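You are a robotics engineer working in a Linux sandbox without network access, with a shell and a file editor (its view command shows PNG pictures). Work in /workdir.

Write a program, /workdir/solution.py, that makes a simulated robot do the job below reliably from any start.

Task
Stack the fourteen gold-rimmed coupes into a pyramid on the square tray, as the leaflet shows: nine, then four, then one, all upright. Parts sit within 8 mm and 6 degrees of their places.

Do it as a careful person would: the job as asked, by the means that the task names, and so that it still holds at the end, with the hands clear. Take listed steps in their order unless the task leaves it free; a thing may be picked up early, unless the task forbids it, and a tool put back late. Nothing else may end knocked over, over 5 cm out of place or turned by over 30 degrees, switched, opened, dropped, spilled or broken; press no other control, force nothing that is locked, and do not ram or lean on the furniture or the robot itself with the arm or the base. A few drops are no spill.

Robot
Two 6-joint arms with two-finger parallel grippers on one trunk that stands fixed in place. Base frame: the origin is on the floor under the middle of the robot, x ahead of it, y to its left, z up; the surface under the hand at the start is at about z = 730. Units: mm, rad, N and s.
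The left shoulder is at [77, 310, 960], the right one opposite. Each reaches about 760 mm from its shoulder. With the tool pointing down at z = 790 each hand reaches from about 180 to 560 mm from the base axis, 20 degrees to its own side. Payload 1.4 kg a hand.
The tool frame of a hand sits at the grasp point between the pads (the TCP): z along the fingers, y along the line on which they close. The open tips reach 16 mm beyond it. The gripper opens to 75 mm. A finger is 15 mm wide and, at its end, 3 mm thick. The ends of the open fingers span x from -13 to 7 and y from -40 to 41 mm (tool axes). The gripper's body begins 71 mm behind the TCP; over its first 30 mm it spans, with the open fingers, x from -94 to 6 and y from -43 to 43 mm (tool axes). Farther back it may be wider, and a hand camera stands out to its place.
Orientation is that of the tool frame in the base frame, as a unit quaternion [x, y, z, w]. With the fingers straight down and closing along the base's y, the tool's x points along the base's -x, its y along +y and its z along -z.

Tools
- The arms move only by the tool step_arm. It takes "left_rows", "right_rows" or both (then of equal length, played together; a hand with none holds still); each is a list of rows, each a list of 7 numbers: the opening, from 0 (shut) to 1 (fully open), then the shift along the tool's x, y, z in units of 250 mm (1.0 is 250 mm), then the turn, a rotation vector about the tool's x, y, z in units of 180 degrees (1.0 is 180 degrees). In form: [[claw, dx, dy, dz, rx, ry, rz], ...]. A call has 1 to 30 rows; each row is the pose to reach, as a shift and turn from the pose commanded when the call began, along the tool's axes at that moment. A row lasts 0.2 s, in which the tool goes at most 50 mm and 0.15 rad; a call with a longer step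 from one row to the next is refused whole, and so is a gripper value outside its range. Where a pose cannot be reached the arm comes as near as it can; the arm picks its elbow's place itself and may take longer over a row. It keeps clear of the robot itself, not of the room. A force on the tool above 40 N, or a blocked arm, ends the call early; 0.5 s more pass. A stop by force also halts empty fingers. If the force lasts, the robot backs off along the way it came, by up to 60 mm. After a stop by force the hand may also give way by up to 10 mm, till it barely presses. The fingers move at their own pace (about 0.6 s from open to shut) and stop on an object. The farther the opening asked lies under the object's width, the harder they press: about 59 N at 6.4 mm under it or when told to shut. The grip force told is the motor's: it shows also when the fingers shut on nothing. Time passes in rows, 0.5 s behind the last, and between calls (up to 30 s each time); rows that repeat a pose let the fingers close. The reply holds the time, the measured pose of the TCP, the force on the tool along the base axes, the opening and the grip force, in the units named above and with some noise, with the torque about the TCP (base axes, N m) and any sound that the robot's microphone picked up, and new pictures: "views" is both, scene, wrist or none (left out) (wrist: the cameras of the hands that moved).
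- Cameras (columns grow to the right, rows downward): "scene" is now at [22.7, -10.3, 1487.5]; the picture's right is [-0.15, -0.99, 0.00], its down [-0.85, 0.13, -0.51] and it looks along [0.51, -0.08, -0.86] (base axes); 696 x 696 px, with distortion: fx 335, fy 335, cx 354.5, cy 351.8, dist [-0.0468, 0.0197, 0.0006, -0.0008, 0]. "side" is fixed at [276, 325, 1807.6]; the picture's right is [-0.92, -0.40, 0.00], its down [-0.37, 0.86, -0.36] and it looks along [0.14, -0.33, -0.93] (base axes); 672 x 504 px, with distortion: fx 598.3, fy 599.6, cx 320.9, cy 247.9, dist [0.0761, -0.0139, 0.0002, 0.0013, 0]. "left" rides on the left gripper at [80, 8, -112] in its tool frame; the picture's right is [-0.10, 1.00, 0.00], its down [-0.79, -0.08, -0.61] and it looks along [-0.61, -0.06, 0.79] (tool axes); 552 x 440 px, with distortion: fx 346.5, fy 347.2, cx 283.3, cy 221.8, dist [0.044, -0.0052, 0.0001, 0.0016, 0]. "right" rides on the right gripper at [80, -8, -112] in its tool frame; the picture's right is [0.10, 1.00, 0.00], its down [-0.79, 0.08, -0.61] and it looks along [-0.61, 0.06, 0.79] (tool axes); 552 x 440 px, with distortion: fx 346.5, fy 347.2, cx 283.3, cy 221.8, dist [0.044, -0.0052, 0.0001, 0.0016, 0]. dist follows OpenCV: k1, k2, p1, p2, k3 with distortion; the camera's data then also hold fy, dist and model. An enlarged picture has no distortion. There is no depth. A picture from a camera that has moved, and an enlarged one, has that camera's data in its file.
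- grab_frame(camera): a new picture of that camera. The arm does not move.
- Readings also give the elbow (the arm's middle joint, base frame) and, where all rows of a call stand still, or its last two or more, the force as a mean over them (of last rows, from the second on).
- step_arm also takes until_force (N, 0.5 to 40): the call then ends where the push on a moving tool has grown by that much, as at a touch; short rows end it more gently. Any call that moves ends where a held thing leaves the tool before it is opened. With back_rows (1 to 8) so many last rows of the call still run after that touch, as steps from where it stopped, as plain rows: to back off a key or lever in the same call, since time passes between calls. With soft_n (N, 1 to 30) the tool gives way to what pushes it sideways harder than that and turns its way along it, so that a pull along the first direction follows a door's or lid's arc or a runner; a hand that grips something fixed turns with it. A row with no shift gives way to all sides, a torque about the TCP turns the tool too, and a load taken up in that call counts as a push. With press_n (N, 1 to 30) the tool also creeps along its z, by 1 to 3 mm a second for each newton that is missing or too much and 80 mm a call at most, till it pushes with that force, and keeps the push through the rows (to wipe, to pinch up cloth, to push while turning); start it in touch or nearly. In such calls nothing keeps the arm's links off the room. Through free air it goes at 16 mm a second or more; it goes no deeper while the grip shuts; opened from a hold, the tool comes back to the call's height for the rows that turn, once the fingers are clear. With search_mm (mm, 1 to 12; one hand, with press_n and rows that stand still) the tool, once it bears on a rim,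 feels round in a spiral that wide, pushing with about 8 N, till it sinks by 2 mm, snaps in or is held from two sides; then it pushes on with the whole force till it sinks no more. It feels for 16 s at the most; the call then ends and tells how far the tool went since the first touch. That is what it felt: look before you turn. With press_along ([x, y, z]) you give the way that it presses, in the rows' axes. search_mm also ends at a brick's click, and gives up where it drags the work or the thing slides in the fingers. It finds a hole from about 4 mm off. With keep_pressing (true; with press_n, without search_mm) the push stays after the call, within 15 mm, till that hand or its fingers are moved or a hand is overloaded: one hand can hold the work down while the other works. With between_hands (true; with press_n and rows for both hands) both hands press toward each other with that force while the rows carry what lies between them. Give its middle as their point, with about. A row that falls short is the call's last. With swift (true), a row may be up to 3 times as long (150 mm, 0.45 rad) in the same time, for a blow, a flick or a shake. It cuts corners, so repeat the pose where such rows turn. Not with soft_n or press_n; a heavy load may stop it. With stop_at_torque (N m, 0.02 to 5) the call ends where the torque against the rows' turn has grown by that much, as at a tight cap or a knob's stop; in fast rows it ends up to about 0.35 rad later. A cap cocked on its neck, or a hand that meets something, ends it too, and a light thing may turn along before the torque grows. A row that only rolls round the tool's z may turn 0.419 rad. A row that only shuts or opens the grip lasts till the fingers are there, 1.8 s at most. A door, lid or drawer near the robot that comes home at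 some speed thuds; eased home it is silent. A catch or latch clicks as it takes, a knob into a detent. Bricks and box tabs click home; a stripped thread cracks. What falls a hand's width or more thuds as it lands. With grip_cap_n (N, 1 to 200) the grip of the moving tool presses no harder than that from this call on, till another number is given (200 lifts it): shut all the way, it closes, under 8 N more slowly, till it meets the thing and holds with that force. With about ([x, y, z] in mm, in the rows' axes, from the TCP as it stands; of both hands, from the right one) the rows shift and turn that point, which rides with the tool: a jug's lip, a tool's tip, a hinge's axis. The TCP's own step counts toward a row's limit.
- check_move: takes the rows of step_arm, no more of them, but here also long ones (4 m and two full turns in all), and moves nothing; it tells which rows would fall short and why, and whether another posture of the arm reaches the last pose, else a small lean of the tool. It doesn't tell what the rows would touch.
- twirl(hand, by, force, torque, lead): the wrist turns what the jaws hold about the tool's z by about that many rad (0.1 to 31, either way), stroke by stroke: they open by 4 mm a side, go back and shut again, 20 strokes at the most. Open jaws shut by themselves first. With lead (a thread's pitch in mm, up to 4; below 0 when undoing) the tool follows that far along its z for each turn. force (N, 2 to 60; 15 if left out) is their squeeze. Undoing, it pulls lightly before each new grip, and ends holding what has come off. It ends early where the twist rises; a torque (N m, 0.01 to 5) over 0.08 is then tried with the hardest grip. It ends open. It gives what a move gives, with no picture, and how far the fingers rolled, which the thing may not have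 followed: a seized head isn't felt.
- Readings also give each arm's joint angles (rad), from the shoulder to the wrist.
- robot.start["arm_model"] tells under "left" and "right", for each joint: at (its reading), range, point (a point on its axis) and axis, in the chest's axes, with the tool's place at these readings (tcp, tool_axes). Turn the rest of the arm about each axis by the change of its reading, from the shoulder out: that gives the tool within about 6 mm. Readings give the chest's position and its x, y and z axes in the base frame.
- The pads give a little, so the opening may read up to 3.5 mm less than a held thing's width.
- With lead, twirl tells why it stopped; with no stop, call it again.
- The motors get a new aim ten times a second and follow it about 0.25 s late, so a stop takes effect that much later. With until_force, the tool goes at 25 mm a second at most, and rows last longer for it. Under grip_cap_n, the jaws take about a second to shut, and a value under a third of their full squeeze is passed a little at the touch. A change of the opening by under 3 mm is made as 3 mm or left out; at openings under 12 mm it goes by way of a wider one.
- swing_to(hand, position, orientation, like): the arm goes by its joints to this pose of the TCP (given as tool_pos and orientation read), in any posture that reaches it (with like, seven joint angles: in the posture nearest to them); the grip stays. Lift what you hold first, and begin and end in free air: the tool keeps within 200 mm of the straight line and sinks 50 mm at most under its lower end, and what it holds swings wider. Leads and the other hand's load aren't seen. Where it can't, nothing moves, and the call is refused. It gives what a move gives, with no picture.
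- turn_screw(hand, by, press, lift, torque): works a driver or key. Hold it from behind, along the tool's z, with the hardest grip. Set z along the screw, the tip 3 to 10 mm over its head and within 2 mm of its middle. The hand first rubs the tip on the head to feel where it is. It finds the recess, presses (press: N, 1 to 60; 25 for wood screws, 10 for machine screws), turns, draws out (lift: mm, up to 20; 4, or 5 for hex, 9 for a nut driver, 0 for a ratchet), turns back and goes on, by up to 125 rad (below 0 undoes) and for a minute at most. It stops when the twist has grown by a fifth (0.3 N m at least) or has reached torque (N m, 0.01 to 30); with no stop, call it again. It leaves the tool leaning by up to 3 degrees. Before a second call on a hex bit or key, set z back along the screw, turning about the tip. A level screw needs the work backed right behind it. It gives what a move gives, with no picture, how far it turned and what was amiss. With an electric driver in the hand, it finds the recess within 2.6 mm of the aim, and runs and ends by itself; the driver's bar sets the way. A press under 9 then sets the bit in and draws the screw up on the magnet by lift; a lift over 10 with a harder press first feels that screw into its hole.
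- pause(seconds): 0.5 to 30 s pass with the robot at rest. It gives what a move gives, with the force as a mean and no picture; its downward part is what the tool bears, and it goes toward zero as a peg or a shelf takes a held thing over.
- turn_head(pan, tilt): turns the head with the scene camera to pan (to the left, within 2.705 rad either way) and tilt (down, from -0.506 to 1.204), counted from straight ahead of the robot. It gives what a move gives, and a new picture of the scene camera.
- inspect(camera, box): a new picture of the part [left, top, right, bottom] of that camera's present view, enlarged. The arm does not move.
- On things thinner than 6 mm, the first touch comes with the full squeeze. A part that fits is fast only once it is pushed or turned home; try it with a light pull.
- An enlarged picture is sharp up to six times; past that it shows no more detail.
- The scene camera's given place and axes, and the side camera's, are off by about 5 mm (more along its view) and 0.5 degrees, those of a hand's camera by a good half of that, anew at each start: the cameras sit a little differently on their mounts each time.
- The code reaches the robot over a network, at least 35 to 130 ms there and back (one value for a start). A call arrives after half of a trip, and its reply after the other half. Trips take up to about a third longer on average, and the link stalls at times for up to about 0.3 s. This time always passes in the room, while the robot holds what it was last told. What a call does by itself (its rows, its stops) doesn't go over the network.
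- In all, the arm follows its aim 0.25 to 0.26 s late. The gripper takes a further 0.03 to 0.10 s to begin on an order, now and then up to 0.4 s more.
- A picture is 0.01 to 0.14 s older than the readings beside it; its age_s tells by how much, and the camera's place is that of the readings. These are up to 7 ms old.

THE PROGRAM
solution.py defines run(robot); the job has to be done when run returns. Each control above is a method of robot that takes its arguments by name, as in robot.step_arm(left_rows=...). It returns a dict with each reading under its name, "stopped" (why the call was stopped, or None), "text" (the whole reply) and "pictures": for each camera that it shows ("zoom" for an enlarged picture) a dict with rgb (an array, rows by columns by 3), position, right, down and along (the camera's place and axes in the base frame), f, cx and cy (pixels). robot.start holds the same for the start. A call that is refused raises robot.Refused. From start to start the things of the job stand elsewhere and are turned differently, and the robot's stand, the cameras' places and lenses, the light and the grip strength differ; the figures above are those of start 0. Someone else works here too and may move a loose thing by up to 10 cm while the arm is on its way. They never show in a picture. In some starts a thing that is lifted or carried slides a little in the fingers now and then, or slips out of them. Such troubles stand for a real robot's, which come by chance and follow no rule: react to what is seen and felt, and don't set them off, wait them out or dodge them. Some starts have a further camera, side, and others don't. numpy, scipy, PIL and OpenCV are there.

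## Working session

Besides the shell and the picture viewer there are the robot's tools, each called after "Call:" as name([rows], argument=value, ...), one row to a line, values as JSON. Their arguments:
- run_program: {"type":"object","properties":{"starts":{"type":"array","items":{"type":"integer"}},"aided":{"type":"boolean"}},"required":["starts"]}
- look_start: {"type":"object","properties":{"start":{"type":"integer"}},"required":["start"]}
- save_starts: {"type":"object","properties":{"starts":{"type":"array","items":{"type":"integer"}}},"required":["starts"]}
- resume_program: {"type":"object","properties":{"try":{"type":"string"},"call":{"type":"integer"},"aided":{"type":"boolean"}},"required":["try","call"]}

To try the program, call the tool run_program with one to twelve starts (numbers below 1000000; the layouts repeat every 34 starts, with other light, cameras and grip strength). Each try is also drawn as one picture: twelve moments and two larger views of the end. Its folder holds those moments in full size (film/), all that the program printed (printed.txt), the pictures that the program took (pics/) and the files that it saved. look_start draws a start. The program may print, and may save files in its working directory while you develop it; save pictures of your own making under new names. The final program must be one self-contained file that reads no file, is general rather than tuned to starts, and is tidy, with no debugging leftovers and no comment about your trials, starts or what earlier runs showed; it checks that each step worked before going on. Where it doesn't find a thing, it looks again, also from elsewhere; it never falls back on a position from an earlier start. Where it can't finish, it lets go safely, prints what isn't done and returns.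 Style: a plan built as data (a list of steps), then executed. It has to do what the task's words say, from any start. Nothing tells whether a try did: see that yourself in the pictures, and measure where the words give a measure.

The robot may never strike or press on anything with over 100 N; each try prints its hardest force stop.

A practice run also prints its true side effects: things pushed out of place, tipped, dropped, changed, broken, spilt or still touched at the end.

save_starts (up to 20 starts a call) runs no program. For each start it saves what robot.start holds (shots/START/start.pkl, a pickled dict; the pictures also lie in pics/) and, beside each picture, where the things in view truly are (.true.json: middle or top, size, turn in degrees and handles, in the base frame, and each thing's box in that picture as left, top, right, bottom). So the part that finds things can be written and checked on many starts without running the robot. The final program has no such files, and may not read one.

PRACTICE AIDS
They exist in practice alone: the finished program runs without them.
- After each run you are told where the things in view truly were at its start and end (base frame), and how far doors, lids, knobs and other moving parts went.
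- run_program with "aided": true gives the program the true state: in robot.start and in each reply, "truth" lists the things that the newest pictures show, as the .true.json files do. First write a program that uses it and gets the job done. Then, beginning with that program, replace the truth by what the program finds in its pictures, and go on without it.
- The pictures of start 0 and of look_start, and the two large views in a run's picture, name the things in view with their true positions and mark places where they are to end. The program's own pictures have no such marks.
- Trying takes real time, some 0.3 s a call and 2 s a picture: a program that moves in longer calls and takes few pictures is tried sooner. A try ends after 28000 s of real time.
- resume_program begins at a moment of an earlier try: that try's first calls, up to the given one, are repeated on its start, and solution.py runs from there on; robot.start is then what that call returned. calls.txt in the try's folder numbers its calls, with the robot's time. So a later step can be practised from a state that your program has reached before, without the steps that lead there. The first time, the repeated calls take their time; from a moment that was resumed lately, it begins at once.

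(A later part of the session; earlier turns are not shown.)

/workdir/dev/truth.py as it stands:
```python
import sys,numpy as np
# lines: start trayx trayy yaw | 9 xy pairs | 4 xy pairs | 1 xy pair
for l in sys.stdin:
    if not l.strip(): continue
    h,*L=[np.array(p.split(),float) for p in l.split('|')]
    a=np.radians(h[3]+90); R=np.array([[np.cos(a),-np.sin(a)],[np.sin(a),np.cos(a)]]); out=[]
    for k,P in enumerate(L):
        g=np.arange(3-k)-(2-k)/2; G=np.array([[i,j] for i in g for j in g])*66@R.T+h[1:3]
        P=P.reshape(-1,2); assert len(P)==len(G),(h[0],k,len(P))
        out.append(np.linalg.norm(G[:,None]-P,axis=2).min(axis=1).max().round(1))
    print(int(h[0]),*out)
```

Call:
run_program(starts=[58,59,60,61,62,63,64,65,66,67,68,69])

```text
start 58: the program ran to its end; ended at 608 s after 332 calls; force stops 0; side effects: none; picture: runs/026_start58/film.png
truly, at the start (base frame, mm): square drip tray middle [398.0, -28.0, 737.0], turned -84.0 degrees; gold-rimmed coupe middle [260.0, 186.0, 774.0], turned -90.0 degrees; gold-rimmed coupe middle [341.0, 152.0, 774.0], turned -90.0 degrees; gold-rimmed coupe middle [452.0, 166.0, 774.0], turned -110.0 degrees; gold-rimmed coupe middle [285.0, 299.0, 774.0], turned -70.0 degrees; gold-rimmed coupe middle [384.0, 285.0, 774.0], turned -89.0 degrees; gold-rimmed coupe middle [521.0, 306.0, 774.0], turned -98.0 degrees; gold-rimmed coupe middle [421.0, 373.0, 774.0], turned -94.0 degrees; gold-rimmed coupe middle [246.0, -218.0, 774.0], turned -87.0 degrees; gold-rimmed coupe middle [400.0, -217.0, 774.0], turned -79.0 degrees; gold-rimmed coupe middle [492.0, -220.0, 774.0], turned -84.0 degrees; gold-rimmed coupe middle [255.0, -319.0, 774.0], turned -95.0 degrees; gold-rimmed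 coupe middle [384.0, -307.0, 774.0], turned -92.0 degrees; gold-rimmed coupe middle [534.0, -332.0, 774.0], turned -99.0 degrees; gold-rimmed coupe middle [315.0, -415.0, 774.0], turned -117.0 degrees; leaflet middle [666.0, -5.0, 863.0], turned -88.0 degrees
truly, at the end (base frame, mm): square drip tray middle [398.0, -28.0, 737.0], turned -84.0 degrees; gold-rimmed coupe middle [457.0, 48.0, 779.0], turned -78.0 degrees; gold-rimmed coupe middle [398.0, -28.0, 779.0], turned -83.0 degrees; gold-rimmed coupe middle [333.0, -32.0, 779.0], turned -114.0 degrees; gold-rimmed coupe middle [389.0, 40.0, 779.0], turned -158.0 degrees; gold-rimmed coupe middle [325.0, 30.0, 779.0], turned -125.0 degrees; gold-rimmed coupe middle [427.0, 8.0, 867.0], turned -136.0 degrees; gold-rimmed coupe middle [361.0, 1.0, 867.0], turned -125.0 degrees; gold-rimmed coupe middle [465.0, -20.0, 779.0], turned -124.0 degrees; gold-rimmed coupe middle [406.0, -95.0, 779.0], turned -65.0 degrees; gold-rimmed coupe middle [436.0, -58.0, 867.0], turned -23.0 degrees; gold-rimmed coupe middle [474.0, -88.0, 779.0], turned 42.0 degrees; gold-rimmed coupe middle [367.0, -67.0, 867.0], turned -40.0 degrees; gold-rimmed coupe middle [399.0, -27.0, 955.0], turned -57.0 degrees; gold-rimmed coupe middle [340.0, -102.0, 779.0], turned -37.0 degrees; riser tube middle [469.0, -640.0, 825.0], turned -90.0 degrees
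The pyramid stands.

start 59: the program ran to its end; ended at 627 s after 346 calls; force stops 0; side effects: none; picture: runs/026_start59/film.png
truly, at the start (base frame, mm): square drip tray middle [448.0, -7.0, 737.0], turned -91.0 degrees; gold-rimmed coupe middle [294.0, 167.0, 774.0], turned -85.0 degrees; gold-rimmed coupe middle [390.0, 163.0, 774.0], turned -82.0 degrees; gold-rimmed coupe middle [530.0, 171.0, 774.0], turned -95.0 degrees; gold-rimmed coupe middle [342.0, 300.0, 774.0], turned -75.0 degrees; gold-rimmed coupe middle [433.0, 269.0, 774.0], turned -79.0 degrees; gold-rimmed coupe middle [628.0, 286.0, 774.0], turned -89.0 degrees; gold-rimmed coupe middle [544.0, 267.0, 774.0], turned -87.0 degrees; gold-rimmed coupe middle [302.0, -214.0, 774.0], turned -98.0 degrees; gold-rimmed coupe middle [421.0, -213.0, 774.0], turned -104.0 degrees; gold-rimmed coupe middle [519.0, -220.0, 774.0], turned -92.0 degrees; gold-rimmed coupe middle [323.0, -349.0, 774.0], turned -65.0 degrees; gold-rimmed coupe middle [415.0, -306.0, 774.0], turned -90.0 degrees; gold-rimmed coupe middle [574.0, -324.0, 774.0], turned -83.0 degrees; gold-rimmed coupe middle [563.0, -426.0, 774.0], turned -113.0 degrees; leaflet middle [748.0, 3.0, 863.0], turned -107.0 degrees
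truly, at the end (base frame, mm): square drip tray middle [448.0, -7.0, 737.0], turned -91.0 degrees; gold-rimmed coupe middle [516.0, 59.0, 779.0], turned -105.0 degrees; gold-rimmed coupe middle [447.0, -7.0, 779.0], turned -89.0 degrees; gold-rimmed coupe middle [380.0, -6.0, 779.0], turned -108.0 degrees; gold-rimmed coupe middle [450.0, 61.0, 779.0], turned -121.0 degrees; gold-rimmed coupe middle [380.0, 64.0, 779.0], turned -119.0 degrees; gold-rimmed coupe middle [416.0, 27.0, 867.0], turned -119.0 degrees; gold-rimmed coupe middle [483.0, 26.0, 867.0], turned -116.0 degrees; gold-rimmed coupe middle [516.0, -10.0, 779.0], turned -105.0 degrees; gold-rimmed coupe middle [379.0, -75.0, 779.0], turned -59.0 degrees; gold-rimmed coupe middle [517.0, -77.0, 779.0], turned -41.0 degrees; gold-rimmed coupe middle [446.0, -75.0, 779.0], turned -4.0 degrees; gold-rimmed coupe middle [480.0, -41.0, 867.0], turned -28.0 degrees; gold-rimmed coupe middle [412.0, -42.0, 867.0], turned -39.0 degrees; gold-rimmed coupe middle [448.0, -8.0, 955.0], turned -63.0 degrees; red seal middle [395.0, -680.0, 752.0], turned -90.0 degrees
The pyramid stands.

start 60: the program ran to its end; ended at 649 s after 340 calls; force stops 0; side effects: none; picture: runs/026_start60/film.png
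truly, at the start (base frame, mm): square drip tray middle [475.0, -71.0, 737.0], turned -80.0 degrees; gold-rimmed coupe middle [299.0, 129.0, 774.0], turned -75.0 degrees; gold-rimmed coupe middle [439.0, 130.0, 774.0], turned -65.0 degrees; gold-rimmed coupe middle [553.0, 116.0, 774.0], turned -95.0 degrees; gold-rimmed coupe middle [346.0, 270.0, 774.0], turned -110.0 degrees; gold-rimmed coupe middle [435.0, 220.0, 774.0], turned -90.0 degrees; gold-rimmed coupe middle [593.0, 222.0, 774.0], turned -87.0 degrees; gold-rimmed coupe middle [492.0, 334.0, 774.0], turned -129.0 degrees; gold-rimmed coupe middle [339.0, -265.0, 774.0], turned -95.0 degrees; gold-rimmed coupe middle [430.0, -270.0, 774.0], turned -91.0 degrees; gold-rimmed coupe middle [523.0, -264.0, 774.0], turned -87.0 degrees; gold-rimmed coupe middle [315.0, -370.0, 774.0], turned -103.0 degrees; gold-rimmed coupe middle [414.0, -351.0, 774.0], turned -92.0 degrees; gold-rimmed coupe middle [586.0, -377.0, 774.0], turned -61.0 degrees; gold-rimmed coupe middle [499.0, -479.0, 774.0], turned -102.0 degrees; red seal middle [395.0, -730.0, 752.0], turned -90.0 degrees
truly, at the end (base frame, mm): square drip tray middle [475.0, -71.0, 737.0], turned -80.0 degrees; gold-rimmed coupe middle [461.0, -6.0, 779.0], turned -67.0 degrees; gold-rimmed coupe middle [477.0, -70.0, 779.0], turned -40.0 degrees; gold-rimmed coupe middle [529.0, 8.0, 779.0], turned -124.0 degrees; gold-rimmed coupe middle [397.0, -16.0, 779.0], turned -137.0 degrees; gold-rimmed coupe middle [409.0, -82.0, 779.0], turned -95.0 degrees; gold-rimmed coupe middle [503.0, -33.0, 867.0], turned -114.0 degrees; gold-rimmed coupe middle [435.0, -45.0, 867.0], turned -151.0 degrees; gold-rimmed coupe middle [485.0, -139.0, 779.0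], turned -50.0 degrees; gold-rimmed coupe middle [554.0, -126.0, 779.0], turned -62.0 degrees; gold-rimmed coupe middle [542.0, -59.0, 779.0], turned -66.0 degrees; gold-rimmed coupe middle [421.0, -151.0, 779.0], turned -16.0 degrees; gold-rimmed coupe middle [514.0, -98.0, 867.0], turned -9.0 degrees; gold-rimmed coupe middle [448.0, -111.0, 867.0], turned 2.0 degrees; gold-rimmed coupe middle [475.0, -71.0, 955.0], turned -52.0 degrees; red seal middle [395.0, -730.0, 752.0], turned -90.0 degrees
The pyramid stands.

start 61: the program ran to its end; ended at 626 s after 349 calls; force stops 0; side effects: none; picture: runs/026_start61/film.png
truly, at the start (base frame, mm): square drip tray middle [441.0, -64.0, 737.0], turned -94.0 degrees; gold-rimmed coupe middle [316.0, 126.0, 774.0], turned -93.0 degrees; gold-rimmed coupe middle [441.0, 124.0, 774.0], turned -99.0 degrees; gold-rimmed coupe middle [608.0, 131.0, 774.0], turned -95.0 degrees; gold-rimmed coupe middle [319.0, 208.0, 774.0], turned -95.0 degrees; gold-rimmed coupe middle [453.0, 227.0, 774.0], turned -84.0 degrees; gold-rimmed coupe middle [545.0, 265.0, 774.0], turned -83.0 degrees; gold-rimmed coupe middle [347.0, 304.0, 774.0], turned -74.0 degrees; gold-rimmed coupe middle [331.0, -247.0, 774.0], turned -102.0 degrees; gold-rimmed coupe middle [436.0, -239.0, 774.0], turned -91.0 degrees; gold-rimmed coupe middle [543.0, -256.0, 774.0], turned -92.0 degrees; gold-rimmed coupe middle [338.0, -357.0, 774.0], turned -104.0 degrees; gold-rimmed coupe middle [452.0, -341.0, 774.0], turned -80.0 degrees; gold-rimmed coupe middle [546.0, -344.0, 774.0], turned -87.0 degrees; gold-rimmed coupe middle [478.0, -472.0, 774.0], turned -125.0 degrees; leaflet middle [714.0, -164.0, 863.0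], turned -93.0 degrees
truly, at the end (base frame, mm): square drip tray middle [441.0, -64.0, 737.0], turned -94.0 degrees; gold-rimmed coupe middle [444.0, 4.0, 779.0], turned -102.0 degrees; gold-rimmed coupe middle [512.0, -1.0, 779.0], turned -141.0 degrees; gold-rimmed coupe middle [476.0, -32.0, 867.0], turned -116.0 degrees; gold-rimmed coupe middle [441.0, -63.0, 779.0], turned -77.0 degrees; gold-rimmed coupe middle [377.0, 9.0, 779.0], turned -122.0 degrees; gold-rimmed coupe middle [408.0, -28.0, 867.0], turned -109.0 degrees; gold-rimmed coupe middle [372.0, -58.0, 779.0], turned -105.0 degrees; gold-rimmed coupe middle [508.0, -67.0, 779.0], turned -86.0 degrees; gold-rimmed coupe middle [504.0, -136.0, 779.0], turned -44.0 degrees; gold-rimmed coupe middle [472.0, -99.0, 867.0], turned -32.0 degrees; gold-rimmed coupe middle [436.0, -132.0, 779.0], turned -53.0 degrees; gold-rimmed coupe middle [370.0, -128.0, 779.0], turned -33.0 degrees; gold-rimmed coupe middle [404.0, -97.0, 867.0], turned -39.0 degrees; gold-rimmed coupe middle [441.0, -65.0, 955.0], turned -71.0 degrees; red seal middle [395.0, -730.0, 752.0], turned -90.0 degrees
The pyramid stands.

start 62: the program ran to its end; ended at 649 s after 352 calls; force stops 0; side effects: none; picture: runs/026_start62/film.png
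truly, at the start (base frame, mm): square drip tray middle [393.0, -26.0, 737.0], turned -97.0 degrees; gold-rimmed coupe middle [270.0, 152.0, 774.0], turned -90.0 degrees; gold-rimmed coupe middle [404.0, 171.0, 774.0], turned -88.0 degrees; gold-rimmed coupe middle [489.0, 163.0, 774.0], turned -89.0 degrees; gold-rimmed coupe middle [292.0, 303.0, 774.0], turned -124.0 degrees; gold-rimmed coupe middle [398.0, 265.0, 774.0], turned -70.0 degrees; gold-rimmed coupe middle [491.0, 299.0, 774.0], turned -92.0 degrees; gold-rimmed coupe middle [406.0, 368.0, 774.0], turned -98.0 degrees; gold-rimmed coupe middle [241.0, -216.0, 774.0], turned -77.0 degrees; gold-rimmed coupe middle [380.0, -212.0, 774.0], turned -93.0 degrees; gold-rimmed coupe middle [559.0, -218.0, 774.0], turned -92.0 degrees; gold-rimmed coupe middle [283.0, -335.0, 774.0], turned -62.0 degrees; gold-rimmed coupe middle [402.0, -296.0, 774.0], turned -98.0 degrees; gold-rimmed coupe middle [585.0, -315.0, 774.0], turned -111.0 degrees; gold-rimmed coupe middle [391.0, -385.0, 774.0], turned -109.0 degrees; leaflet middle [684.0, 58.0, 863.0], turned -77.0 degrees
truly, at the end (base frame, mm): square drip tray middle [393.0, -26.0, 737.0], turned -97.0 degrees; gold-rimmed coupe middle [466.0, 33.0, 779.0], turned -104.0 degrees; gold-rimmed coupe middle [400.0, 42.0, 779.0], turned -140.0 degrees; gold-rimmed coupe middle [331.0, 51.0, 779.0], turned -122.0 degrees; gold-rimmed coupe middle [392.0, -26.0, 779.0], turned -112.0 degrees; gold-rimmed coupe middle [328.0, -19.0, 779.0], turned -98.0 degrees; gold-rimmed coupe middle [431.0, 3.0, 867.0], turned -130.0 degrees; gold-rimmed coupe middle [363.0, 11.0, 867.0], turned -140.0 degrees; gold-rimmed coupe middle [460.0, -34.0, 779.0], turned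 -126.0 degrees; gold-rimmed coupe middle [384.0, -93.0, 779.0], turned -68.0 degrees; gold-rimmed coupe middle [422.0, -64.0, 867.0], turned -48.0 degrees; gold-rimmed coupe middle [451.0, -101.0, 779.0], turned 39.0 degrees; gold-rimmed coupe middle [318.0, -85.0, 779.0], turned -53.0 degrees; gold-rimmed coupe middle [392.0, -26.0, 955.0], turned -69.0 degrees; gold-rimmed coupe middle [354.0, -56.0, 867.0], turned -59.0 degrees; riser tube middle [469.0, -640.0, 825.0], turned -90.0 degrees
set a coupe: back row, right: the coupe slid in the fingers
The pyramid stands.

start 63: the program ran to its end; ended at 607 s after 335 calls; force stops 0; side effects: none; picture: runs/026_start63/film.png
truly, at the start (base frame, mm): square drip tray middle [436.0, -56.0, 737.0], turned -89.0 degrees; gold-rimmed coupe middle [345.0, 123.0, 774.0], turned -95.0 degrees; gold-rimmed coupe middle [436.0, 134.0, 774.0], turned -97.0 degrees; gold-rimmed coupe middle [529.0, 133.0, 774.0], turned -77.0 degrees; gold-rimmed coupe middle [334.0, 247.0, 774.0], turned -77.0 degrees; gold-rimmed coupe middle [432.0, 221.0, 774.0], turned -88.0 degrees; gold-rimmed coupe middle [527.0, 229.0, 774.0], turned -82.0 degrees; gold-rimmed coupe middle [455.0, 323.0, 774.0], turned -98.0 degrees; gold-rimmed coupe middle [312.0, -233.0, 774.0], turned -101.0 degrees; gold-rimmed coupe middle [416.0, -240.0, 774.0], turned -86.0 degrees; gold-rimmed coupe middle [606.0, -257.0, 774.0], turned -80.0 degrees; gold-rimmed coupe middle [312.0, -331.0, 774.0], turned -74.0 degrees; gold-rimmed coupe middle [425.0, -360.0, 774.0], turned -85.0 degrees; gold-rimmed coupe middle [571.0, -385.0, 774.0], turned -69.0 degrees; gold-rimmed coupe middle [391.0, -480.0, 774.0], turned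 -83.0 degrees; leaflet middle [736.0, 43.0, 863.0], turned -73.0 degrees
truly, at the end (base frame, mm): square drip tray middle [436.0, -56.0, 737.0], turned -89.0 degrees; gold-rimmed coupe middle [435.0, 12.0, 779.0], turned -107.0 degrees; gold-rimmed coupe middle [436.0, -55.0, 779.0], turned -129.0 degrees; gold-rimmed coupe middle [503.0, 12.0, 779.0], turned -133.0 degrees; gold-rimmed coupe middle [370.0, -58.0, 779.0], turned -91.0 degrees; gold-rimmed coupe middle [367.0, 10.0, 779.0], turned -119.0 degrees; gold-rimmed coupe middle [472.0, -24.0, 867.0], turned -111.0 degrees; gold-rimmed coupe middle [403.0, -24.0, 867.0], turned -131.0 degrees; gold-rimmed coupe middle [505.0, -55.0, 779.0], turned -110.0 degrees; gold-rimmed coupe middle [437.0, -124.0, 779.0], turned -48.0 degrees; gold-rimmed coupe middle [471.0, -89.0, 867.0], turned -21.0 degrees; gold-rimmed coupe middle [504.0, -122.0, 779.0], turned 27.0 degrees; gold-rimmed coupe middle [370.0, -126.0, 779.0], turned -30.0 degrees; gold-rimmed coupe middle [436.0, -56.0, 955.0], turned -24.0 degrees; gold-rimmed coupe middle [403.0, -89.0, 867.0], turned -6.0 degrees; red seal middle [395.0, -730.0, 752.0], turned -90.0 degrees
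The pyramid stands.

start 64: the program ran to its end; ended at 631 s after 349 calls; force stops 0; side effects: none; picture: runs/026_start64/film.png
truly, at the start (base frame, mm): square drip tray middle [447.0, -63.0, 737.0], turned -89.0 degrees; gold-rimmed coupe middle [306.0, 132.0, 774.0], turned -80.0 degrees; gold-rimmed coupe middle [446.0, 127.0, 774.0], turned -113.0 degrees; gold-rimmed coupe middle [592.0, 121.0, 774.0], turned -125.0 degrees; gold-rimmed coupe middle [334.0, 255.0, 774.0], turned -69.0 degrees; gold-rimmed coupe middle [435.0, 220.0, 774.0], turned -90.0 degrees; gold-rimmed coupe middle [574.0, 238.0, 774.0], turned -111.0 degrees; gold-rimmed coupe middle [494.0, 335.0, 774.0], turned -66.0 degrees; gold-rimmed coupe middle [291.0, -266.0, 774.0], turned -104.0 degrees; gold-rimmed coupe middle [420.0, -251.0, 774.0], turned -107.0 degrees; gold-rimmed coupe middle [529.0, -253.0, 774.0], turned -94.0 degrees; gold-rimmed coupe middle [320.0, -381.0, 774.0], turned -74.0 degrees; gold-rimmed coupe middle [432.0, -354.0, 774.0], turned -100.0 degrees; gold-rimmed coupe middle [547.0, -395.0, 774.0], turned -97.0 degrees; gold-rimmed coupe middle [453.0, -478.0, 774.0], turned -98.0 degrees
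truly, at the end (base frame, mm): square drip tray middle [447.0, -63.0, 737.0], turned -89.0 degrees; gold-rimmed coupe middle [445.0, 5.0, 779.0], turned -85.0 degrees; gold-rimmed coupe middle [513.0, 7.0, 779.0], turned -136.0 degrees; gold-rimmed coupe middle [376.0, 5.0, 779.0], turned -146.0 degrees; gold-rimmed coupe middle [448.0, -60.0, 779.0], turned -83.0 degrees; gold-rimmed coupe middle [381.0, -64.0, 779.0], turned -102.0 degrees; gold-rimmed coupe middle [479.0, -29.0, 867.0], turned -142.0 degrees; gold-rimmed coupe middle [413.0, -30.0, 867.0], turned -95.0 degrees; gold-rimmed coupe middle [514.0, -61.0, 779.0], turned -125.0 degrees; gold-rimmed coupe middle [380.0, -133.0, 779.0], turned -68.0 degrees; gold-rimmed coupe middle [517.0, -128.0, 779.0], turned -34.0 degrees; gold-rimmed coupe middle [447.0, -130.0, 779.0], turned 1.0 degrees; gold-rimmed coupe middle [481.0, -95.0, 867.0], turned -21.0 degrees; gold-rimmed coupe middle [414.0, -97.0, 867.0], turned -38.0 degrees; gold-rimmed coupe middle [447.0, -63.0, 955.0], turned -41.0 degrees; red seal middle [395.0, -730.0, 752.0], turned -90.0 degrees
The pyramid stands.

start 65: the program ran to its end; ended at 587 s after 322 calls; force stops 0; side effects: none; picture: runs/026_start65/film.png
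truly, at the start (base frame, mm): square drip tray middle [450.0, -61.0, 737.0], turned -87.0 degrees; gold-rimmed coupe middle [323.0, 125.0, 774.0], turned -105.0 degrees; gold-rimmed coupe middle [427.0, 122.0, 774.0], turned -78.0 degrees; gold-rimmed coupe middle [534.0, 129.0, 774.0], turned -92.0 degrees; gold-rimmed coupe middle [314.0, 223.0, 774.0], turned -68.0 degrees; gold-rimmed coupe middle [412.0, 212.0, 774.0], turned -96.0 degrees; gold-rimmed coupe middle [539.0, 251.0, 774.0], turned -66.0 degrees; gold-rimmed coupe middle [369.0, 328.0, 774.0], turned -104.0 degrees; gold-rimmed coupe middle [346.0, -245.0, 774.0], turned -85.0 degrees; gold-rimmed coupe middle [431.0, -263.0, 774.0], turned -82.0 degrees; gold-rimmed coupe middle [568.0, -243.0, 774.0], turned -84.0 degrees; gold-rimmed coupe middle [304.0, -345.0, 774.0], turned -59.0 degrees; gold-rimmed coupe middle [454.0, -354.0, 774.0], turned -89.0 degrees; gold-rimmed coupe middle [586.0, -364.0, 774.0], turned -62.0 degrees; gold-rimmed coupe middle [427.0, -485.0, 774.0], turned -88.0 degrees
truly, at the end (base frame, mm): square drip tray middle [450.0, -61.0, 737.0], turned -87.0 degrees; gold-rimmed coupe middle [444.0, 7.0, 779.0], turned -112.0 degrees; gold-rimmed coupe middle [450.0, -62.0, 779.0], turned -65.0 degrees; gold-rimmed coupe middle [513.0, 9.0, 779.0], turned -133.0 degrees; gold-rimmed coupe middle [382.0, -63.0, 779.0], turned -61.0 degrees; gold-rimmed coupe middle [377.0, 5.0, 779.0], turned -122.0 degrees; gold-rimmed coupe middle [481.0, -26.0, 867.0], turned -98.0 degrees; gold-rimmed coupe middle [414.0, -30.0, 867.0], turned -131.0 degrees; gold-rimmed coupe middle [518.0, -56.0, 779.0], turned -68.0 degrees; gold-rimmed coupe middle [453.0, -128.0, 779.0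], turned -40.0 degrees; gold-rimmed coupe middle [486.0, -93.0, 867.0], turned -23.0 degrees; gold-rimmed coupe middle [521.0, -124.0, 779.0], turned 42.0 degrees; gold-rimmed coupe middle [387.0, -132.0, 779.0], turned -32.0 degrees; gold-rimmed coupe middle [418.0, -98.0, 867.0], turned -7.0 degrees; gold-rimmed coupe middle [450.0, -61.0, 955.0], turned -30.0 degrees; red seal middle [395.0, -730.0, 752.0], turned -90.0 degrees
The pyramid stands.

start 66: the program ran to its end; ended at 951 s after 598 calls; force stops 0; side effects: none; picture: runs/026_start66/film.png
truly, at the start (base frame, mm): square drip tray middle [485.0, -55.0, 737.0], turned -97.0 degrees; gold-rimmed coupe middle [316.0, 132.0, 774.0], turned -70.0 degrees; gold-rimmed coupe middle [430.0, 128.0, 774.0], turned -90.0 degrees; gold-rimmed coupe middle [595.0, 135.0, 774.0], turned -93.0 degrees; gold-rimmed coupe middle [349.0, 233.0, 774.0], turned -105.0 degrees; gold-rimmed coupe middle [457.0, 235.0, 774.0], turned -90.0 degrees; gold-rimmed coupe middle [558.0, 232.0, 774.0], turned -83.0 degrees; gold-rimmed coupe middle [430.0, 331.0, 774.0], turned -80.0 degrees; gold-rimmed coupe middle [321.0, -260.0, 774.0], turned -83.0 degrees; gold-rimmed coupe middle [421.0, -240.0, 774.0], turned -91.0 degrees; gold-rimmed coupe middle [602.0, -239.0, 774.0], turned -102.0 degrees; gold-rimmed coupe middle [328.0, -359.0, 774.0], turned -100.0 degrees; gold-rimmed coupe middle [419.0, -349.0, 774.0], turned -102.0 degrees; gold-rimmed coupe middle [589.0, -377.0, 774.0], turned -112.0 degrees; gold-rimmed coupe middle [439.0, -480.0, 774.0], turned -99.0 degrees; riser tube middle [520.0, -690.0, 825.0], turned -90.0 degrees
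truly, at the end (base frame, mm): square drip tray middle [485.0, -55.0, 737.0], turned -97.0 degrees; gold-rimmed coupe middle [485.0, -52.0, 779.0], turned -71.0 degrees; gold-rimmed coupe middle [560.0, 7.0, 779.0], turned -123.0 degrees; gold-rimmed coupe middle [425.0, 23.0, 779.0], turned -125.0 degrees; gold-rimmed coupe middle [418.0, -45.0, 779.0], turned -124.0 degrees; gold-rimmed coupe middle [492.0, 15.0, 779.0], turned -141.0 degrees; gold-rimmed coupe middle [521.0, -25.0, 867.0], turned -109.0 degrees; gold-rimmed coupe middle [455.0, -18.0, 867.0], turned -117.0 degrees; gold-rimmed coupe middle [553.0, -61.0, 779.0], turned -66.0 degrees; gold-rimmed coupe middle [484.0, -55.0, 955.0], turned -166.0 degrees; gold-rimmed coupe middle [542.0, -131.0, 779.0], turned -53.0 degrees; gold-rimmed coupe middle [410.0, -114.0, 779.0], turned -51.0 degrees; gold-rimmed coupe middle [477.0, -122.0, 779.0], turned -30.0 degrees; gold-rimmed coupe middle [514.0, -93.0, 867.0], turned -47.0 degrees; gold-rimmed coupe middle [447.0, -83.0, 867.0], turned -36.0 degrees; red seal middle [395.0, -730.0, 752.0], turned -90.0 degrees
set a coupe: back row, right: the coupe is not where it was
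set a coupe: back row, right: the right arm stopped: stopped in row 6 (right hand): the held thing left the tool; the commanded pose is now the measured one
set a coupe: back row, right: the coupe is not where it was
set a coupe: back row, right: the coupe is not where it was
set a coupe: back row, right: the coupe is not where it was
set a coupe: back row, right: the coupe is not where it was
The pyramid stands.

start 67: the program ran to its end; ended at 638 s after 347 calls; force stops 0; side effects: none; picture: runs/026_start67/film.png
truly, at the start (base frame, mm): square drip tray middle [462.0, -60.0, 737.0], turned -96.0 degrees; gold-rimmed coupe middle [338.0, 132.0, 774.0], turned -92.0 degrees; gold-rimmed coupe middle [419.0, 124.0, 774.0], turned -87.0 degrees; gold-rimmed coupe middle [529.0, 132.0, 774.0], turned -83.0 degrees; gold-rimmed coupe middle [323.0, 260.0, 774.0], turned -76.0 degrees; gold-rimmed coupe middle [432.0, 225.0, 774.0], turned -111.0 degrees; gold-rimmed coupe middle [537.0, 237.0, 774.0], turned -119.0 degrees; gold-rimmed coupe middle [536.0, 337.0, 774.0], turned -101.0 degrees; gold-rimmed coupe middle [297.0, -255.0, 774.0], turned -114.0 degrees; gold-rimmed coupe middle [420.0, -252.0, 774.0], turned -112.0 degrees; gold-rimmed coupe middle [568.0, -266.0, 774.0], turned -102.0 degrees; gold-rimmed coupe middle [323.0, -378.0, 774.0], turned -99.0 degrees; gold-rimmed coupe middle [417.0, -351.0, 774.0], turned -90.0 degrees; gold-rimmed coupe middle [572.0, -388.0, 774.0], turned -79.0 degrees; gold-rimmed coupe middle [355.0, -471.0, 774.0], turned -74.0 degrees
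truly, at the end (base frame, mm): square drip tray middle [462.0, -60.0, 737.0], turned -96.0 degrees; gold-rimmed coupe middle [468.0, 8.0, 779.0], turned -112.0 degrees; gold-rimmed coupe middle [461.0, -58.0, 779.0], turned -97.0 degrees; gold-rimmed coupe middle [536.0, -1.0, 779.0], turned -111.0 degrees; gold-rimmed coupe middle [395.0, -54.0, 779.0], turned -100.0 degrees; gold-rimmed coupe middle [400.0, 15.0, 779.0], turned -149.0 degrees; gold-rimmed coupe middle [497.0, -30.0, 867.0], turned -148.0 degrees; gold-rimmed coupe middle [432.0, -23.0, 867.0], turned -138.0 degrees; gold-rimmed coupe middle [529.0, -68.0, 779.0], turned -129.0 degrees; gold-rimmed coupe middle [455.0, -127.0, 779.0], turned -80.0 degrees; gold-rimmed coupe middle [490.0, -98.0, 867.0], turned -50.0 degrees; gold-rimmed coupe middle [520.0, -135.0, 779.0], turned -20.0 degrees; gold-rimmed coupe middle [385.0, -119.0, 779.0], turned -43.0 degrees; gold-rimmed coupe middle [461.0, -62.0, 955.0], turned -38.0 degrees; gold-rimmed coupe middle [424.0, -91.0, 867.0], turned -7.0 degrees; red seal middle [395.0, -730.0, 752.0], turned -90.0 degrees
The pyramid stands.

start 68: the program ran to its end; ended at 605 s after 334 calls; force stops 0; side effects: none; picture: runs/026_start68/film.png
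truly, at the start (base frame, mm): square drip tray middle [465.0, -46.0, 737.0], turned -88.0 degrees; gold-rimmed coupe middle [293.0, 128.0, 774.0], turned -92.0 degrees; gold-rimmed coupe middle [396.0, 140.0, 774.0], turned -91.0 degrees; gold-rimmed coupe middle [497.0, 139.0, 774.0], turned -96.0 degrees; gold-rimmed coupe middle [354.0, 275.0, 774.0], turned -94.0 degrees; gold-rimmed coupe middle [440.0, 227.0, 774.0], turned -81.0 degrees; gold-rimmed coupe middle [577.0, 242.0, 774.0], turned -106.0 degrees; gold-rimmed coupe middle [484.0, 340.0, 774.0], turned -73.0 degrees; gold-rimmed coupe middle [312.0, -219.0, 774.0], turned -93.0 degrees; gold-rimmed coupe middle [401.0, -242.0, 774.0], turned -86.0 degrees; gold-rimmed coupe middle [501.0, -244.0, 774.0], turned -60.0 degrees; gold-rimmed coupe middle [336.0, -338.0, 774.0], turned -114.0 degrees; gold-rimmed coupe middle [441.0, -345.0, 774.0], turned -119.0 degrees; gold-rimmed coupe middle [642.0, -258.0, 774.0], turned -98.0 degrees; gold-rimmed coupe middle [392.0, -483.0, 774.0], turned -105.0 degrees
truly, at the end (base frame, mm): square drip tray middle [465.0, -46.0, 737.0], turned -88.0 degrees; gold-rimmed coupe middle [465.0, -42.0, 779.0], turned -71.0 degrees; gold-rimmed coupe middle [460.0, 23.0, 779.0], turned -108.0 degrees; gold-rimmed coupe middle [531.0, 24.0, 779.0], turned -130.0 degrees; gold-rimmed coupe middle [397.0, -47.0, 779.0], turned -111.0 degrees; gold-rimmed coupe middle [394.0, 19.0, 779.0], turned -110.0 degrees; gold-rimmed coupe middle [496.0, -11.0, 867.0], turned -135.0 degrees; gold-rimmed coupe middle [430.0, -12.0, 867.0], turned -98.0 degrees; gold-rimmed coupe middle [531.0, -44.0, 779.0], turned -104.0 degrees; gold-rimmed coupe middle [468.0, -113.0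, 779.0], turned -49.0 degrees; gold-rimmed coupe middle [536.0, -110.0, 779.0], turned 0.0 degrees; gold-rimmed coupe middle [401.0, -117.0, 779.0], turned -59.0 degrees; gold-rimmed coupe middle [501.0, -79.0, 867.0], turned -46.0 degrees; gold-rimmed coupe middle [431.0, -83.0, 867.0], turned -55.0 degrees; gold-rimmed coupe middle [464.0, -46.0, 955.0], turned -44.0 degrees; red seal middle [395.0, -730.0, 752.0], turned -90.0 degrees
The pyramid stands.

start 69: the program ran to its end; ended at 634 s after 353 calls; force stops 0; side effects: none; picture: runs/026_start69/film.png
truly, at the start (base frame, mm): square drip tray middle [436.0, -56.0, 737.0], turned -82.0 degrees; gold-rimmed coupe middle [320.0, 131.0, 774.0], turned -100.0 degrees; gold-rimmed coupe middle [448.0, 137.0, 774.0], turned -81.0 degrees; gold-rimmed coupe middle [550.0, 131.0, 774.0], turned -101.0 degrees; gold-rimmed coupe middle [318.0, 229.0, 774.0], turned -65.0 degrees; gold-rimmed coupe middle [417.0, 232.0, 774.0], turned -89.0 degrees; gold-rimmed coupe middle [520.0, 230.0, 774.0], turned -89.0 degrees; gold-rimmed coupe middle [489.0, 328.0, 774.0], turned -109.0 degrees; gold-rimmed coupe middle [332.0, -253.0, 774.0], turned -99.0 degrees; gold-rimmed coupe middle [443.0, -256.0, 774.0], turned -99.0 degrees; gold-rimmed coupe middle [533.0, -262.0, 774.0], turned -88.0 degrees; gold-rimmed coupe middle [295.0, -386.0, 774.0], turned -76.0 degrees; gold-rimmed coupe middle [448.0, -353.0, 774.0], turned -115.0 degrees; gold-rimmed coupe middle [542.0, -371.0, 774.0], turned -101.0 degrees; gold-rimmed coupe middle [491.0, -495.0, 774.0], turned -94.0 degrees; riser tube middle [520.0, -690.0, 825.0], turned -90.0 degrees
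truly, at the end (base frame, mm): square drip tray middle [436.0, -56.0, 737.0], turned -82.0 degrees; gold-rimmed coupe middle [435.0, -56.0, 779.0], turned -86.0 degrees; gold-rimmed coupe middle [490.0, 21.0, 779.0], turned -105.0 degrees; gold-rimmed coupe middle [360.0, 3.0, 779.0], turned -111.0 degrees; gold-rimmed coupe middle [425.0, 13.0, 779.0], turned -73.0 degrees; gold-rimmed coupe middle [371.0, -65.0, 779.0], turned -92.0 degrees; gold-rimmed coupe middle [463.0, -18.0, 867.0], turned -118.0 degrees; gold-rimmed coupe middle [397.0, -28.0, 867.0], turned -127.0 degrees; gold-rimmed coupe middle [503.0, -47.0, 779.0], turned -79.0 degrees; gold-rimmed coupe middle [447.0, -122.0, 779.0], turned -51.0 degrees; gold-rimmed coupe middle [381.0, -133.0, 779.0], turned -40.0 degrees; gold-rimmed coupe middle [514.0, -114.0, 779.0], turned 41.0 degrees; gold-rimmed coupe middle [474.0, -84.0, 867.0], turned -34.0 degrees; gold-rimmed coupe middle [407.0, -95.0, 867.0], turned -37.0 degrees; gold-rimmed coupe middle [436.0, -56.0, 955.0], turned -37.0 degrees; red seal middle [395.0, -730.0, 752.0], turned -90.0 degrees
The pyramid stands.
```

```bash
cd /workdir && python3 dev/truth.py <<'EOF'
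58 398 -28 -84 | 457 48 398 -28 333 -32 389 40 325 30 465 -20 406 -95 474 -88 340 -102 | 427 8 361 1 436 -58 367 -67 | 399 -27
59 448 -7 -91 | 516 59 447 -7 380 -6 450 61 380 64 516 -10 379 -75 517 -77 446 -75 | 416 27 483 26 480 -41 412 -42 | 448 -8
60 475 -71 -80 | 461 -6 477 -70 529 8 397 -16 409 -82 485 -139 554 -126 542 -59 421 -151 | 503 -33 435 -45 514 -98 448 -111 | 475 -71
61 441 -64 -94 | 444 4 512 -1 441 -63 377 9 372 -58 508 -67 504 -136 436 -132 370 -128 | 476 -32 408 -28 472 -99 404 -97 | 441 -65
62 393 -26 -97 | 466 33 400 42 331 51 392 -26 328 -19 460 -34 384 -93 451 -101 318 -85 | 431 3 363 11 422 -64 354 -56 | 392 -26
63 436 -56 -89 | 435 12 436 -55 503 12 370 -58 367 10 505 -55 437 -124 504 -122 370 -126 | 472 -24 403 -24 471 -89 403 -89 | 436 -56
64 447 -63 -89 | 445 5 513 7 376 5 448 -60 381 -64 514 -61 380 -133 517 -128 447 -130 | 479 -29 413 -30 481 -95 414 -97 | 447 -63
65 450 -61 -87 | 444 7 450 -62 513 9 382 -63 377 5 518 -56 453 -128 521 -124 387 -132 | 481 -26 414 -30 486 -93 418 -98 | 450 -61
66 485 -55 -97 | 485 -52 560 7 425 23 418 -45 492 15 553 -61 542 -131 410 -114 477 -122 | 521 -25 455 -18 514 -93 447 -83 | 484 -55
67 462 -60 -96 | 468 8 461 -58 536 -1 395 -54 400 15 529 -68 455 -127 520 -135 385 -119 | 497 -30 432 -23 490 -98 424 -91 | 461 -62
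68 465 -46 -88 | 465 -42 460 23 531 24 397 -47 394 19 531 -44 468 -113 536 -110 401 -117 | 496 -11 430 -12 501 -79 431 -83 | 464 -46
69 436 -56 -82 | 435 -56 490 21 360 3 425 13 371 -65 503 -47 447 -122 381 -133 514 -114 | 463 -18 397 -28 474 -84 407 -95 | 436 -56
EOF
ls runs/026_start66; ls runs/026_start66/pics | wc -l; cut -c1-150 runs/026_start66/calls.txt | sed -n 60,130p
```

```text
58 3.7 3.2 1.4
59 5.0 3.5 1.0
60 3.6 1.9 0.0
61 3.8 3.0 1.0
62 5.7 2.6 1.0
63 3.1 3.9 0.0
64 5.0 0.7 0.0
65 5.1 2.4 0.0
66 5.1 1.5 1.0
67 4.5 2.4 2.2
68 4.1 3.6 1.0
69 4.1 2.0 0.0
calls.txt
film
film.png
pics
printed.txt
solution.py
932
60 99.9 s step_arm
61 102.0 s step_arm
62 103.4 s step_arm
63 105.6 s step_arm
64 105.7 s inspect
65 107.7 s step_arm
66 109.5 s step_arm
67 111.1 s step_arm
68 114.3 s step_arm
69 116.1 s step_arm
70 117.9 s step_arm
71 119.7 s step_arm
72 120.7 s step_arm
73 121.9 s step_arm
74 124.0 s step_arm
75 130.2 s step_arm
76 130.2 s inspect
77 130.4 s inspect
78 130.5 s inspect
79 131.4 s check_move
80 135.9 s step_arm
81 137.3 s step_arm
82 139.5 s step_arm
83 143.7 s step_arm
84 143.8 s inspect
85 144.0 s inspect
86 144.1 s inspect
87 145.5 s check_move
88 150.5 s step_arm
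89 152.5 s step_arm
90 153.9 s step_arm
91 156.1 s step_arm
92 156.2 s inspect
93 158.0 s step_arm
94 159.8 s step_arm
95 162.1 s step_arm
96 163.2 s step_arm
97 165.4 s step_arm
98 170.2 s step_arm
99 170.2 s inspect
100 170.5 s inspect
101 170.6 s inspect
102 170.7 s inspect
103 170.7 s inspect
104 170.9 s inspect
105 171.0 s inspect
106 171.1 s inspect
107 171.3 s inspect
108 174.8 s inspect
109 175.9 s check_move
110 176.1 s check_move
111 176.5 s check_move
112 182.8 s step_arm
113 184.2 s step_arm
114 186.4 s step_arm
115 192.6 s step_arm
116 192.7 s inspect
117 192.9 s inspect
118 193.0 s inspect
119 193.1 s inspect
120 193.4 s inspect
121 193.6 s inspect
122 193.7 s inspect
123 193.8 s inspect
124 194.0 s inspect
125 197.0 s inspect
126 198.0 s check_move
127 198.2 s check_move
128 198.7 s check_move
129 205.0 s step_arm
130 206.4 s step_arm
```

View /workdir/runs/026_start66/film.png

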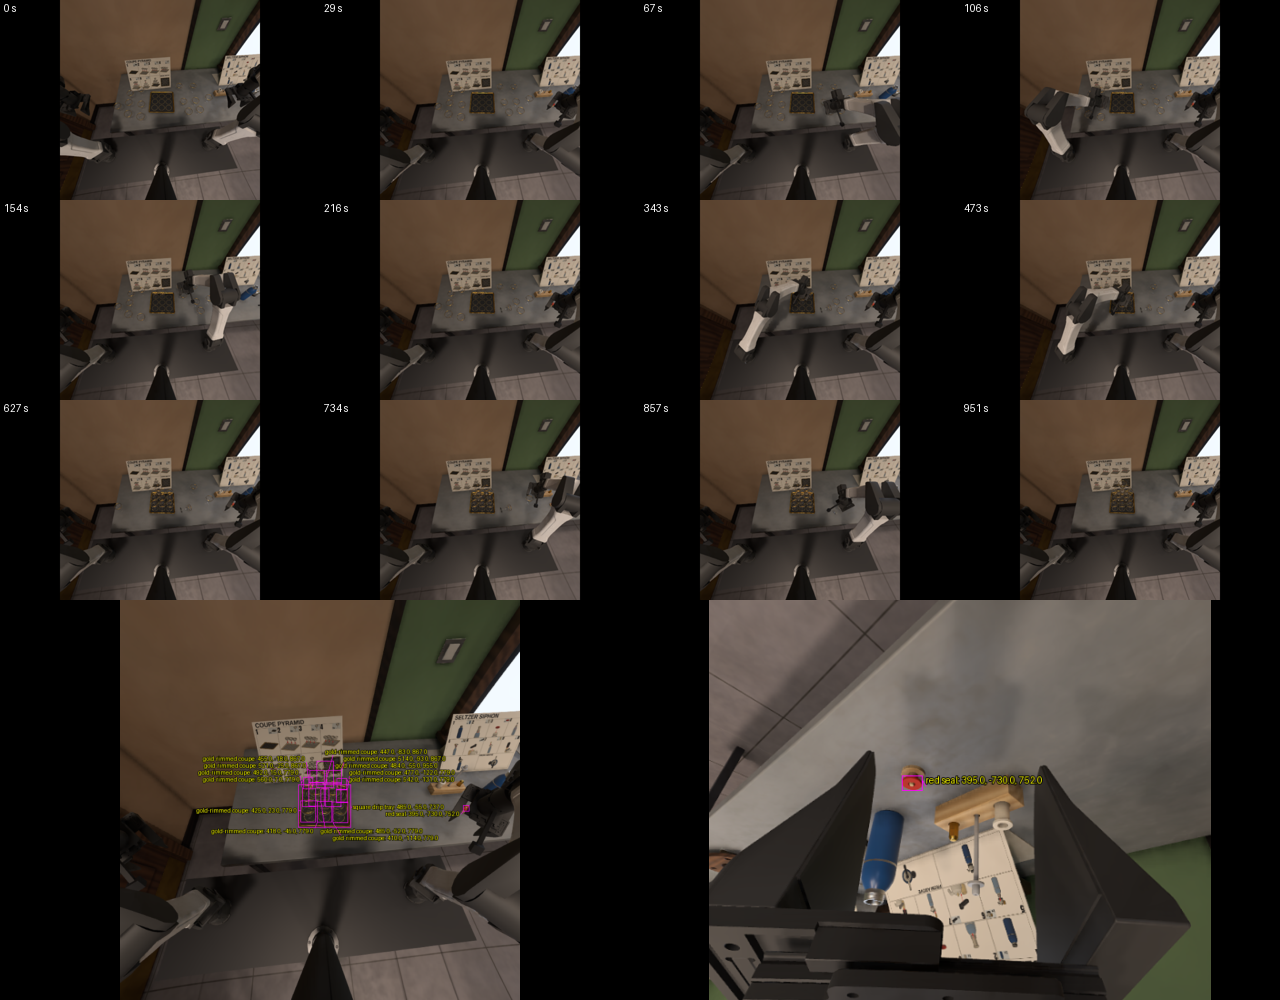

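```bash
cd /workdir && ls runs/026_start66/pics | grep png | sed -n 55,150p | tr '\n' ' '; cut -c1-150 runs/026_start66/calls.txt | awk '{printf "%s:%s ", $1, substr($4,1,4)}' | sed 's/step/s/g; s/insp/i/g; s/chec/c/g' | cut -c600-4000
```

```text
080_zoom.png 082_left.png 083_left.png 084_left.png 086_left.png 087_left.png 088_left.png 095_zoom.png 096_zoom.png 097_zoom.png 099_right.png 100_right.png 104_zoom.png 105_zoom.png 106_zoom.png 109_right.png 110_right.png 111_right.png 113_right.png 114_zoom.png 116_right.png 117_right.png 122_zoom.png 123_zoom.png 124_zoom.png 125_zoom.png 127_zoom.png 128_zoom.png 129_zoom.png 130_zoom.png 131_zoom.png 132_zoom.png 136_right.png 138_right.png 142_zoom.png 143_zoom.png 144_zoom.png 145_zoom.png 146_zoom.png 147_zoom.png 148_zoom.png 149_zoom.png 150_zoom.png 151_zoom.png 155_right.png 157_right.png 160_zoom.png 161_zoom.png 162_zoom.png 163_zoom.png 164_zoom.png 165_zoom.png 166_zoom.png 167_zoom.png 169_zoom.png 170_zoom.png 174_right.png 176_right.png 179_zoom.png 180_zoom.png 181_zoom.png 182_zoom.png 183_zoom.png 184_zoom.png 185_zoom.png 186_zoom.png 187_zoom.png 188_zoom.png 193_right.png 194_right.png 198_zoom.png 199_zoom.png 200_zoom.png 201_zoom.png 202_zoom.png 203_zoom.png 204_zoom.png 205_zoom.png 206_zoom.png 207_zoom.png 209_right.png 210_right.png 211_right.png 213_zoom.png 215_right.png 216_right.png 217_right.png 218_right.png 219_right.png 220_right.png 221_right.png 223_right.png 224_right.png 225_right.png 230_zoom.png 231_zoom.png  118:i 119:i 120:i 121:i 122:i 123:i 124:i 125:i 126:c 127:c 128:c 129:s 130:s 131:s 132:s 133:i 134:i 135:i 136:i 137:i 138:i 139:i 140:i 141:i 142:i 143:c 144:c 145:c 146:s 147:s 148:s 149:s 150:i 151:i 152:i 153:i 154:i 155:i 156:i 157:i 158:i 159:i 160:c 161:c 162:c 163:s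 164:s 165:s 166:s 167:i 168:i 169:i 170:i 171:i 172:i 173:i 174:i 175:i 176:i 177:c 178:s 179:s 180:s 181:i 182:s 183:s 184:s 185:s 186:s 187:s 188:s 189:s 190:s 191:s 192:s 193:s 194:s 195:s 196:s 197:i 198:i 199:i 200:i 201:i 202:i 203:i 204:i 205:i 206:i 207:c 208:s 209:s 210:s 211:i 212:s 213:s 214:s 215:s 216:s 217:s 218:s 219:s 220:s 221:s 222:s 223:s 224:s 225:s 226:i 227:i 228:i 229:i 230:i 231:i 232:i 233:i 234:i 235:i 236:c 237:s 238:s 239:s 240:s 241:i 242:s 243:s 244:s 245:s 246:s 247:s 248:s 249:s 250:s 251:s 252:s 253:s 254:i 255:i 256:i 257:i 258:i 259:i 260:i 261:i 262:i 263:i 264:c 265:s 266:s 267:s 268:s 269:i 270:s 271:s 272:s 273:s 274:s 275:s 276:s 277:s 278:s 279:s 280:s 281:s 282:s 283:s 284:s 285:s 286:i 287:i 288:i 289:i 290:i 291:i 292:i 293:i 294:i 295:i 296:c 297:s 298:s 299:s 300:i 301:s 302:s 303:s 304:s 305:s 306:s 307:s 308:s 309:s 310:s 311:s 312:s 313:s 314:s 315:s 316:i 317:i 318:i 319:i 320:i 321:i 322:i 323:i 324:i 325:i 326:c 327:s 328:s 329:s 330:i 331:s 332:s 333:s 334:s 335:s 336:s 337:s 338:s 339:s 340:s 341:s 342:s 343:s 344:s 345:s 346:i 347:i 348:i 349:i 350:i 351:i 352:i 353:i 354:i 355:i 356:c 357:s 358:s 359:s 360:i 361:s 362:s 363:s 364:s 365:s 366:s 367:s 368:s 369:s 370:s 371:s 372:s 373:s 374:s 375:s 376:s 377:i 378:i 379:i 380:i 381:i 382:i 383:i 384:i 385:i 386:i 387:c 388:s 389:s 390:s 391:s 392:s 393:i 394:s 395:s 396:s 397:s 398:s 399:s 400:s 401:s 402:s 403:s 404:s 405:s 406:i 407:i 408:i 409:i 410:i 411:i 412:i 413:i 414:i 415:i 416:c 417:s 418:s 419:s 420:i 421:s 422:s 423:s 424:s 425:s 426:s 427:s 428:s 429:s 430:s 431:s 432:s 433:s 434:s 435:s 436:s 437:s 438:i 439:i 440:i 441:i 442:i 443:i 444:i 445:i 446:i 447:i 448:c 449:s 450:s 451:s 452:s 453:i 454:s 455:s 456:s 457:s 458:s 459:s 460:s 461:s 462:s 463:s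 464:s 465:s 466:s 467:i 468:i 469:i 470:i 471:i 472:i 473:i 474:i 475:i 476:c 477:s 478:s 479:s 480:s 481:s 482:s 483:i 484:s 485:s 486:s 487:s 488:s 489:s 490:s 491:s 492:s 493:s 494:s 495:s 496:s 497:s 498:i 499:i 500:i 501:i 502:i 503:i 504:i 505:i 506:c 507:s 508:s 509:s 510:s 511:s 512:s 513:i 514:s 515:s 516:s 517:s 518:s 519:s 520:s 521:s 522:s 523:s 524:s 525:s 526:i 527:i 528:i 529:i 530:i 531:i 532:i 533:i 534:c 535:s 536:s 537:s 538:s 539:i 540:s 541:s 542:s 543:s 544:s 545:s 546:s 547:s 548:s 549:s 550:s 551:s 552:s 553:s 554:i 555:i 556:i 557:i 558:i 559:i 560:i 561:i 562:c 563:s 564:s 565:s 566:i 567:s 568:s 569:s 570:s 571:s 572:s 573:s 574:s 575:s 576:s 577:i 578:i 579:c 580:s 581:s 582:s 583:s 584:i 585:s 586:s 587:s 588:s 589:s 590:s 591:s 592:s 593:s 594:s 595:s 596:s 597:s 598:i 
```

```bash
cd /workdir && python3 - <<'EOF'
from PIL import Image, ImageDraw
names=['097_zoom','100_right','117_right','132_zoom','136_right','138_right','157_right','194_right','207_zoom']
W,H=552,440
im=Image.new('RGB',(3*W,3*H))
for k,n in enumerate(names):
    p=Image.open(f'runs/026_start66/pics/{n}.png').convert('RGB'); p.thumbnail((W,H))
    ImageDraw.Draw(p).text((4,4),n,fill='yellow'); im.paste(p,(k%3*W,k//3*H))
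im.save('/tmp/m66.png')
EOF
```

```text
(no output)
```

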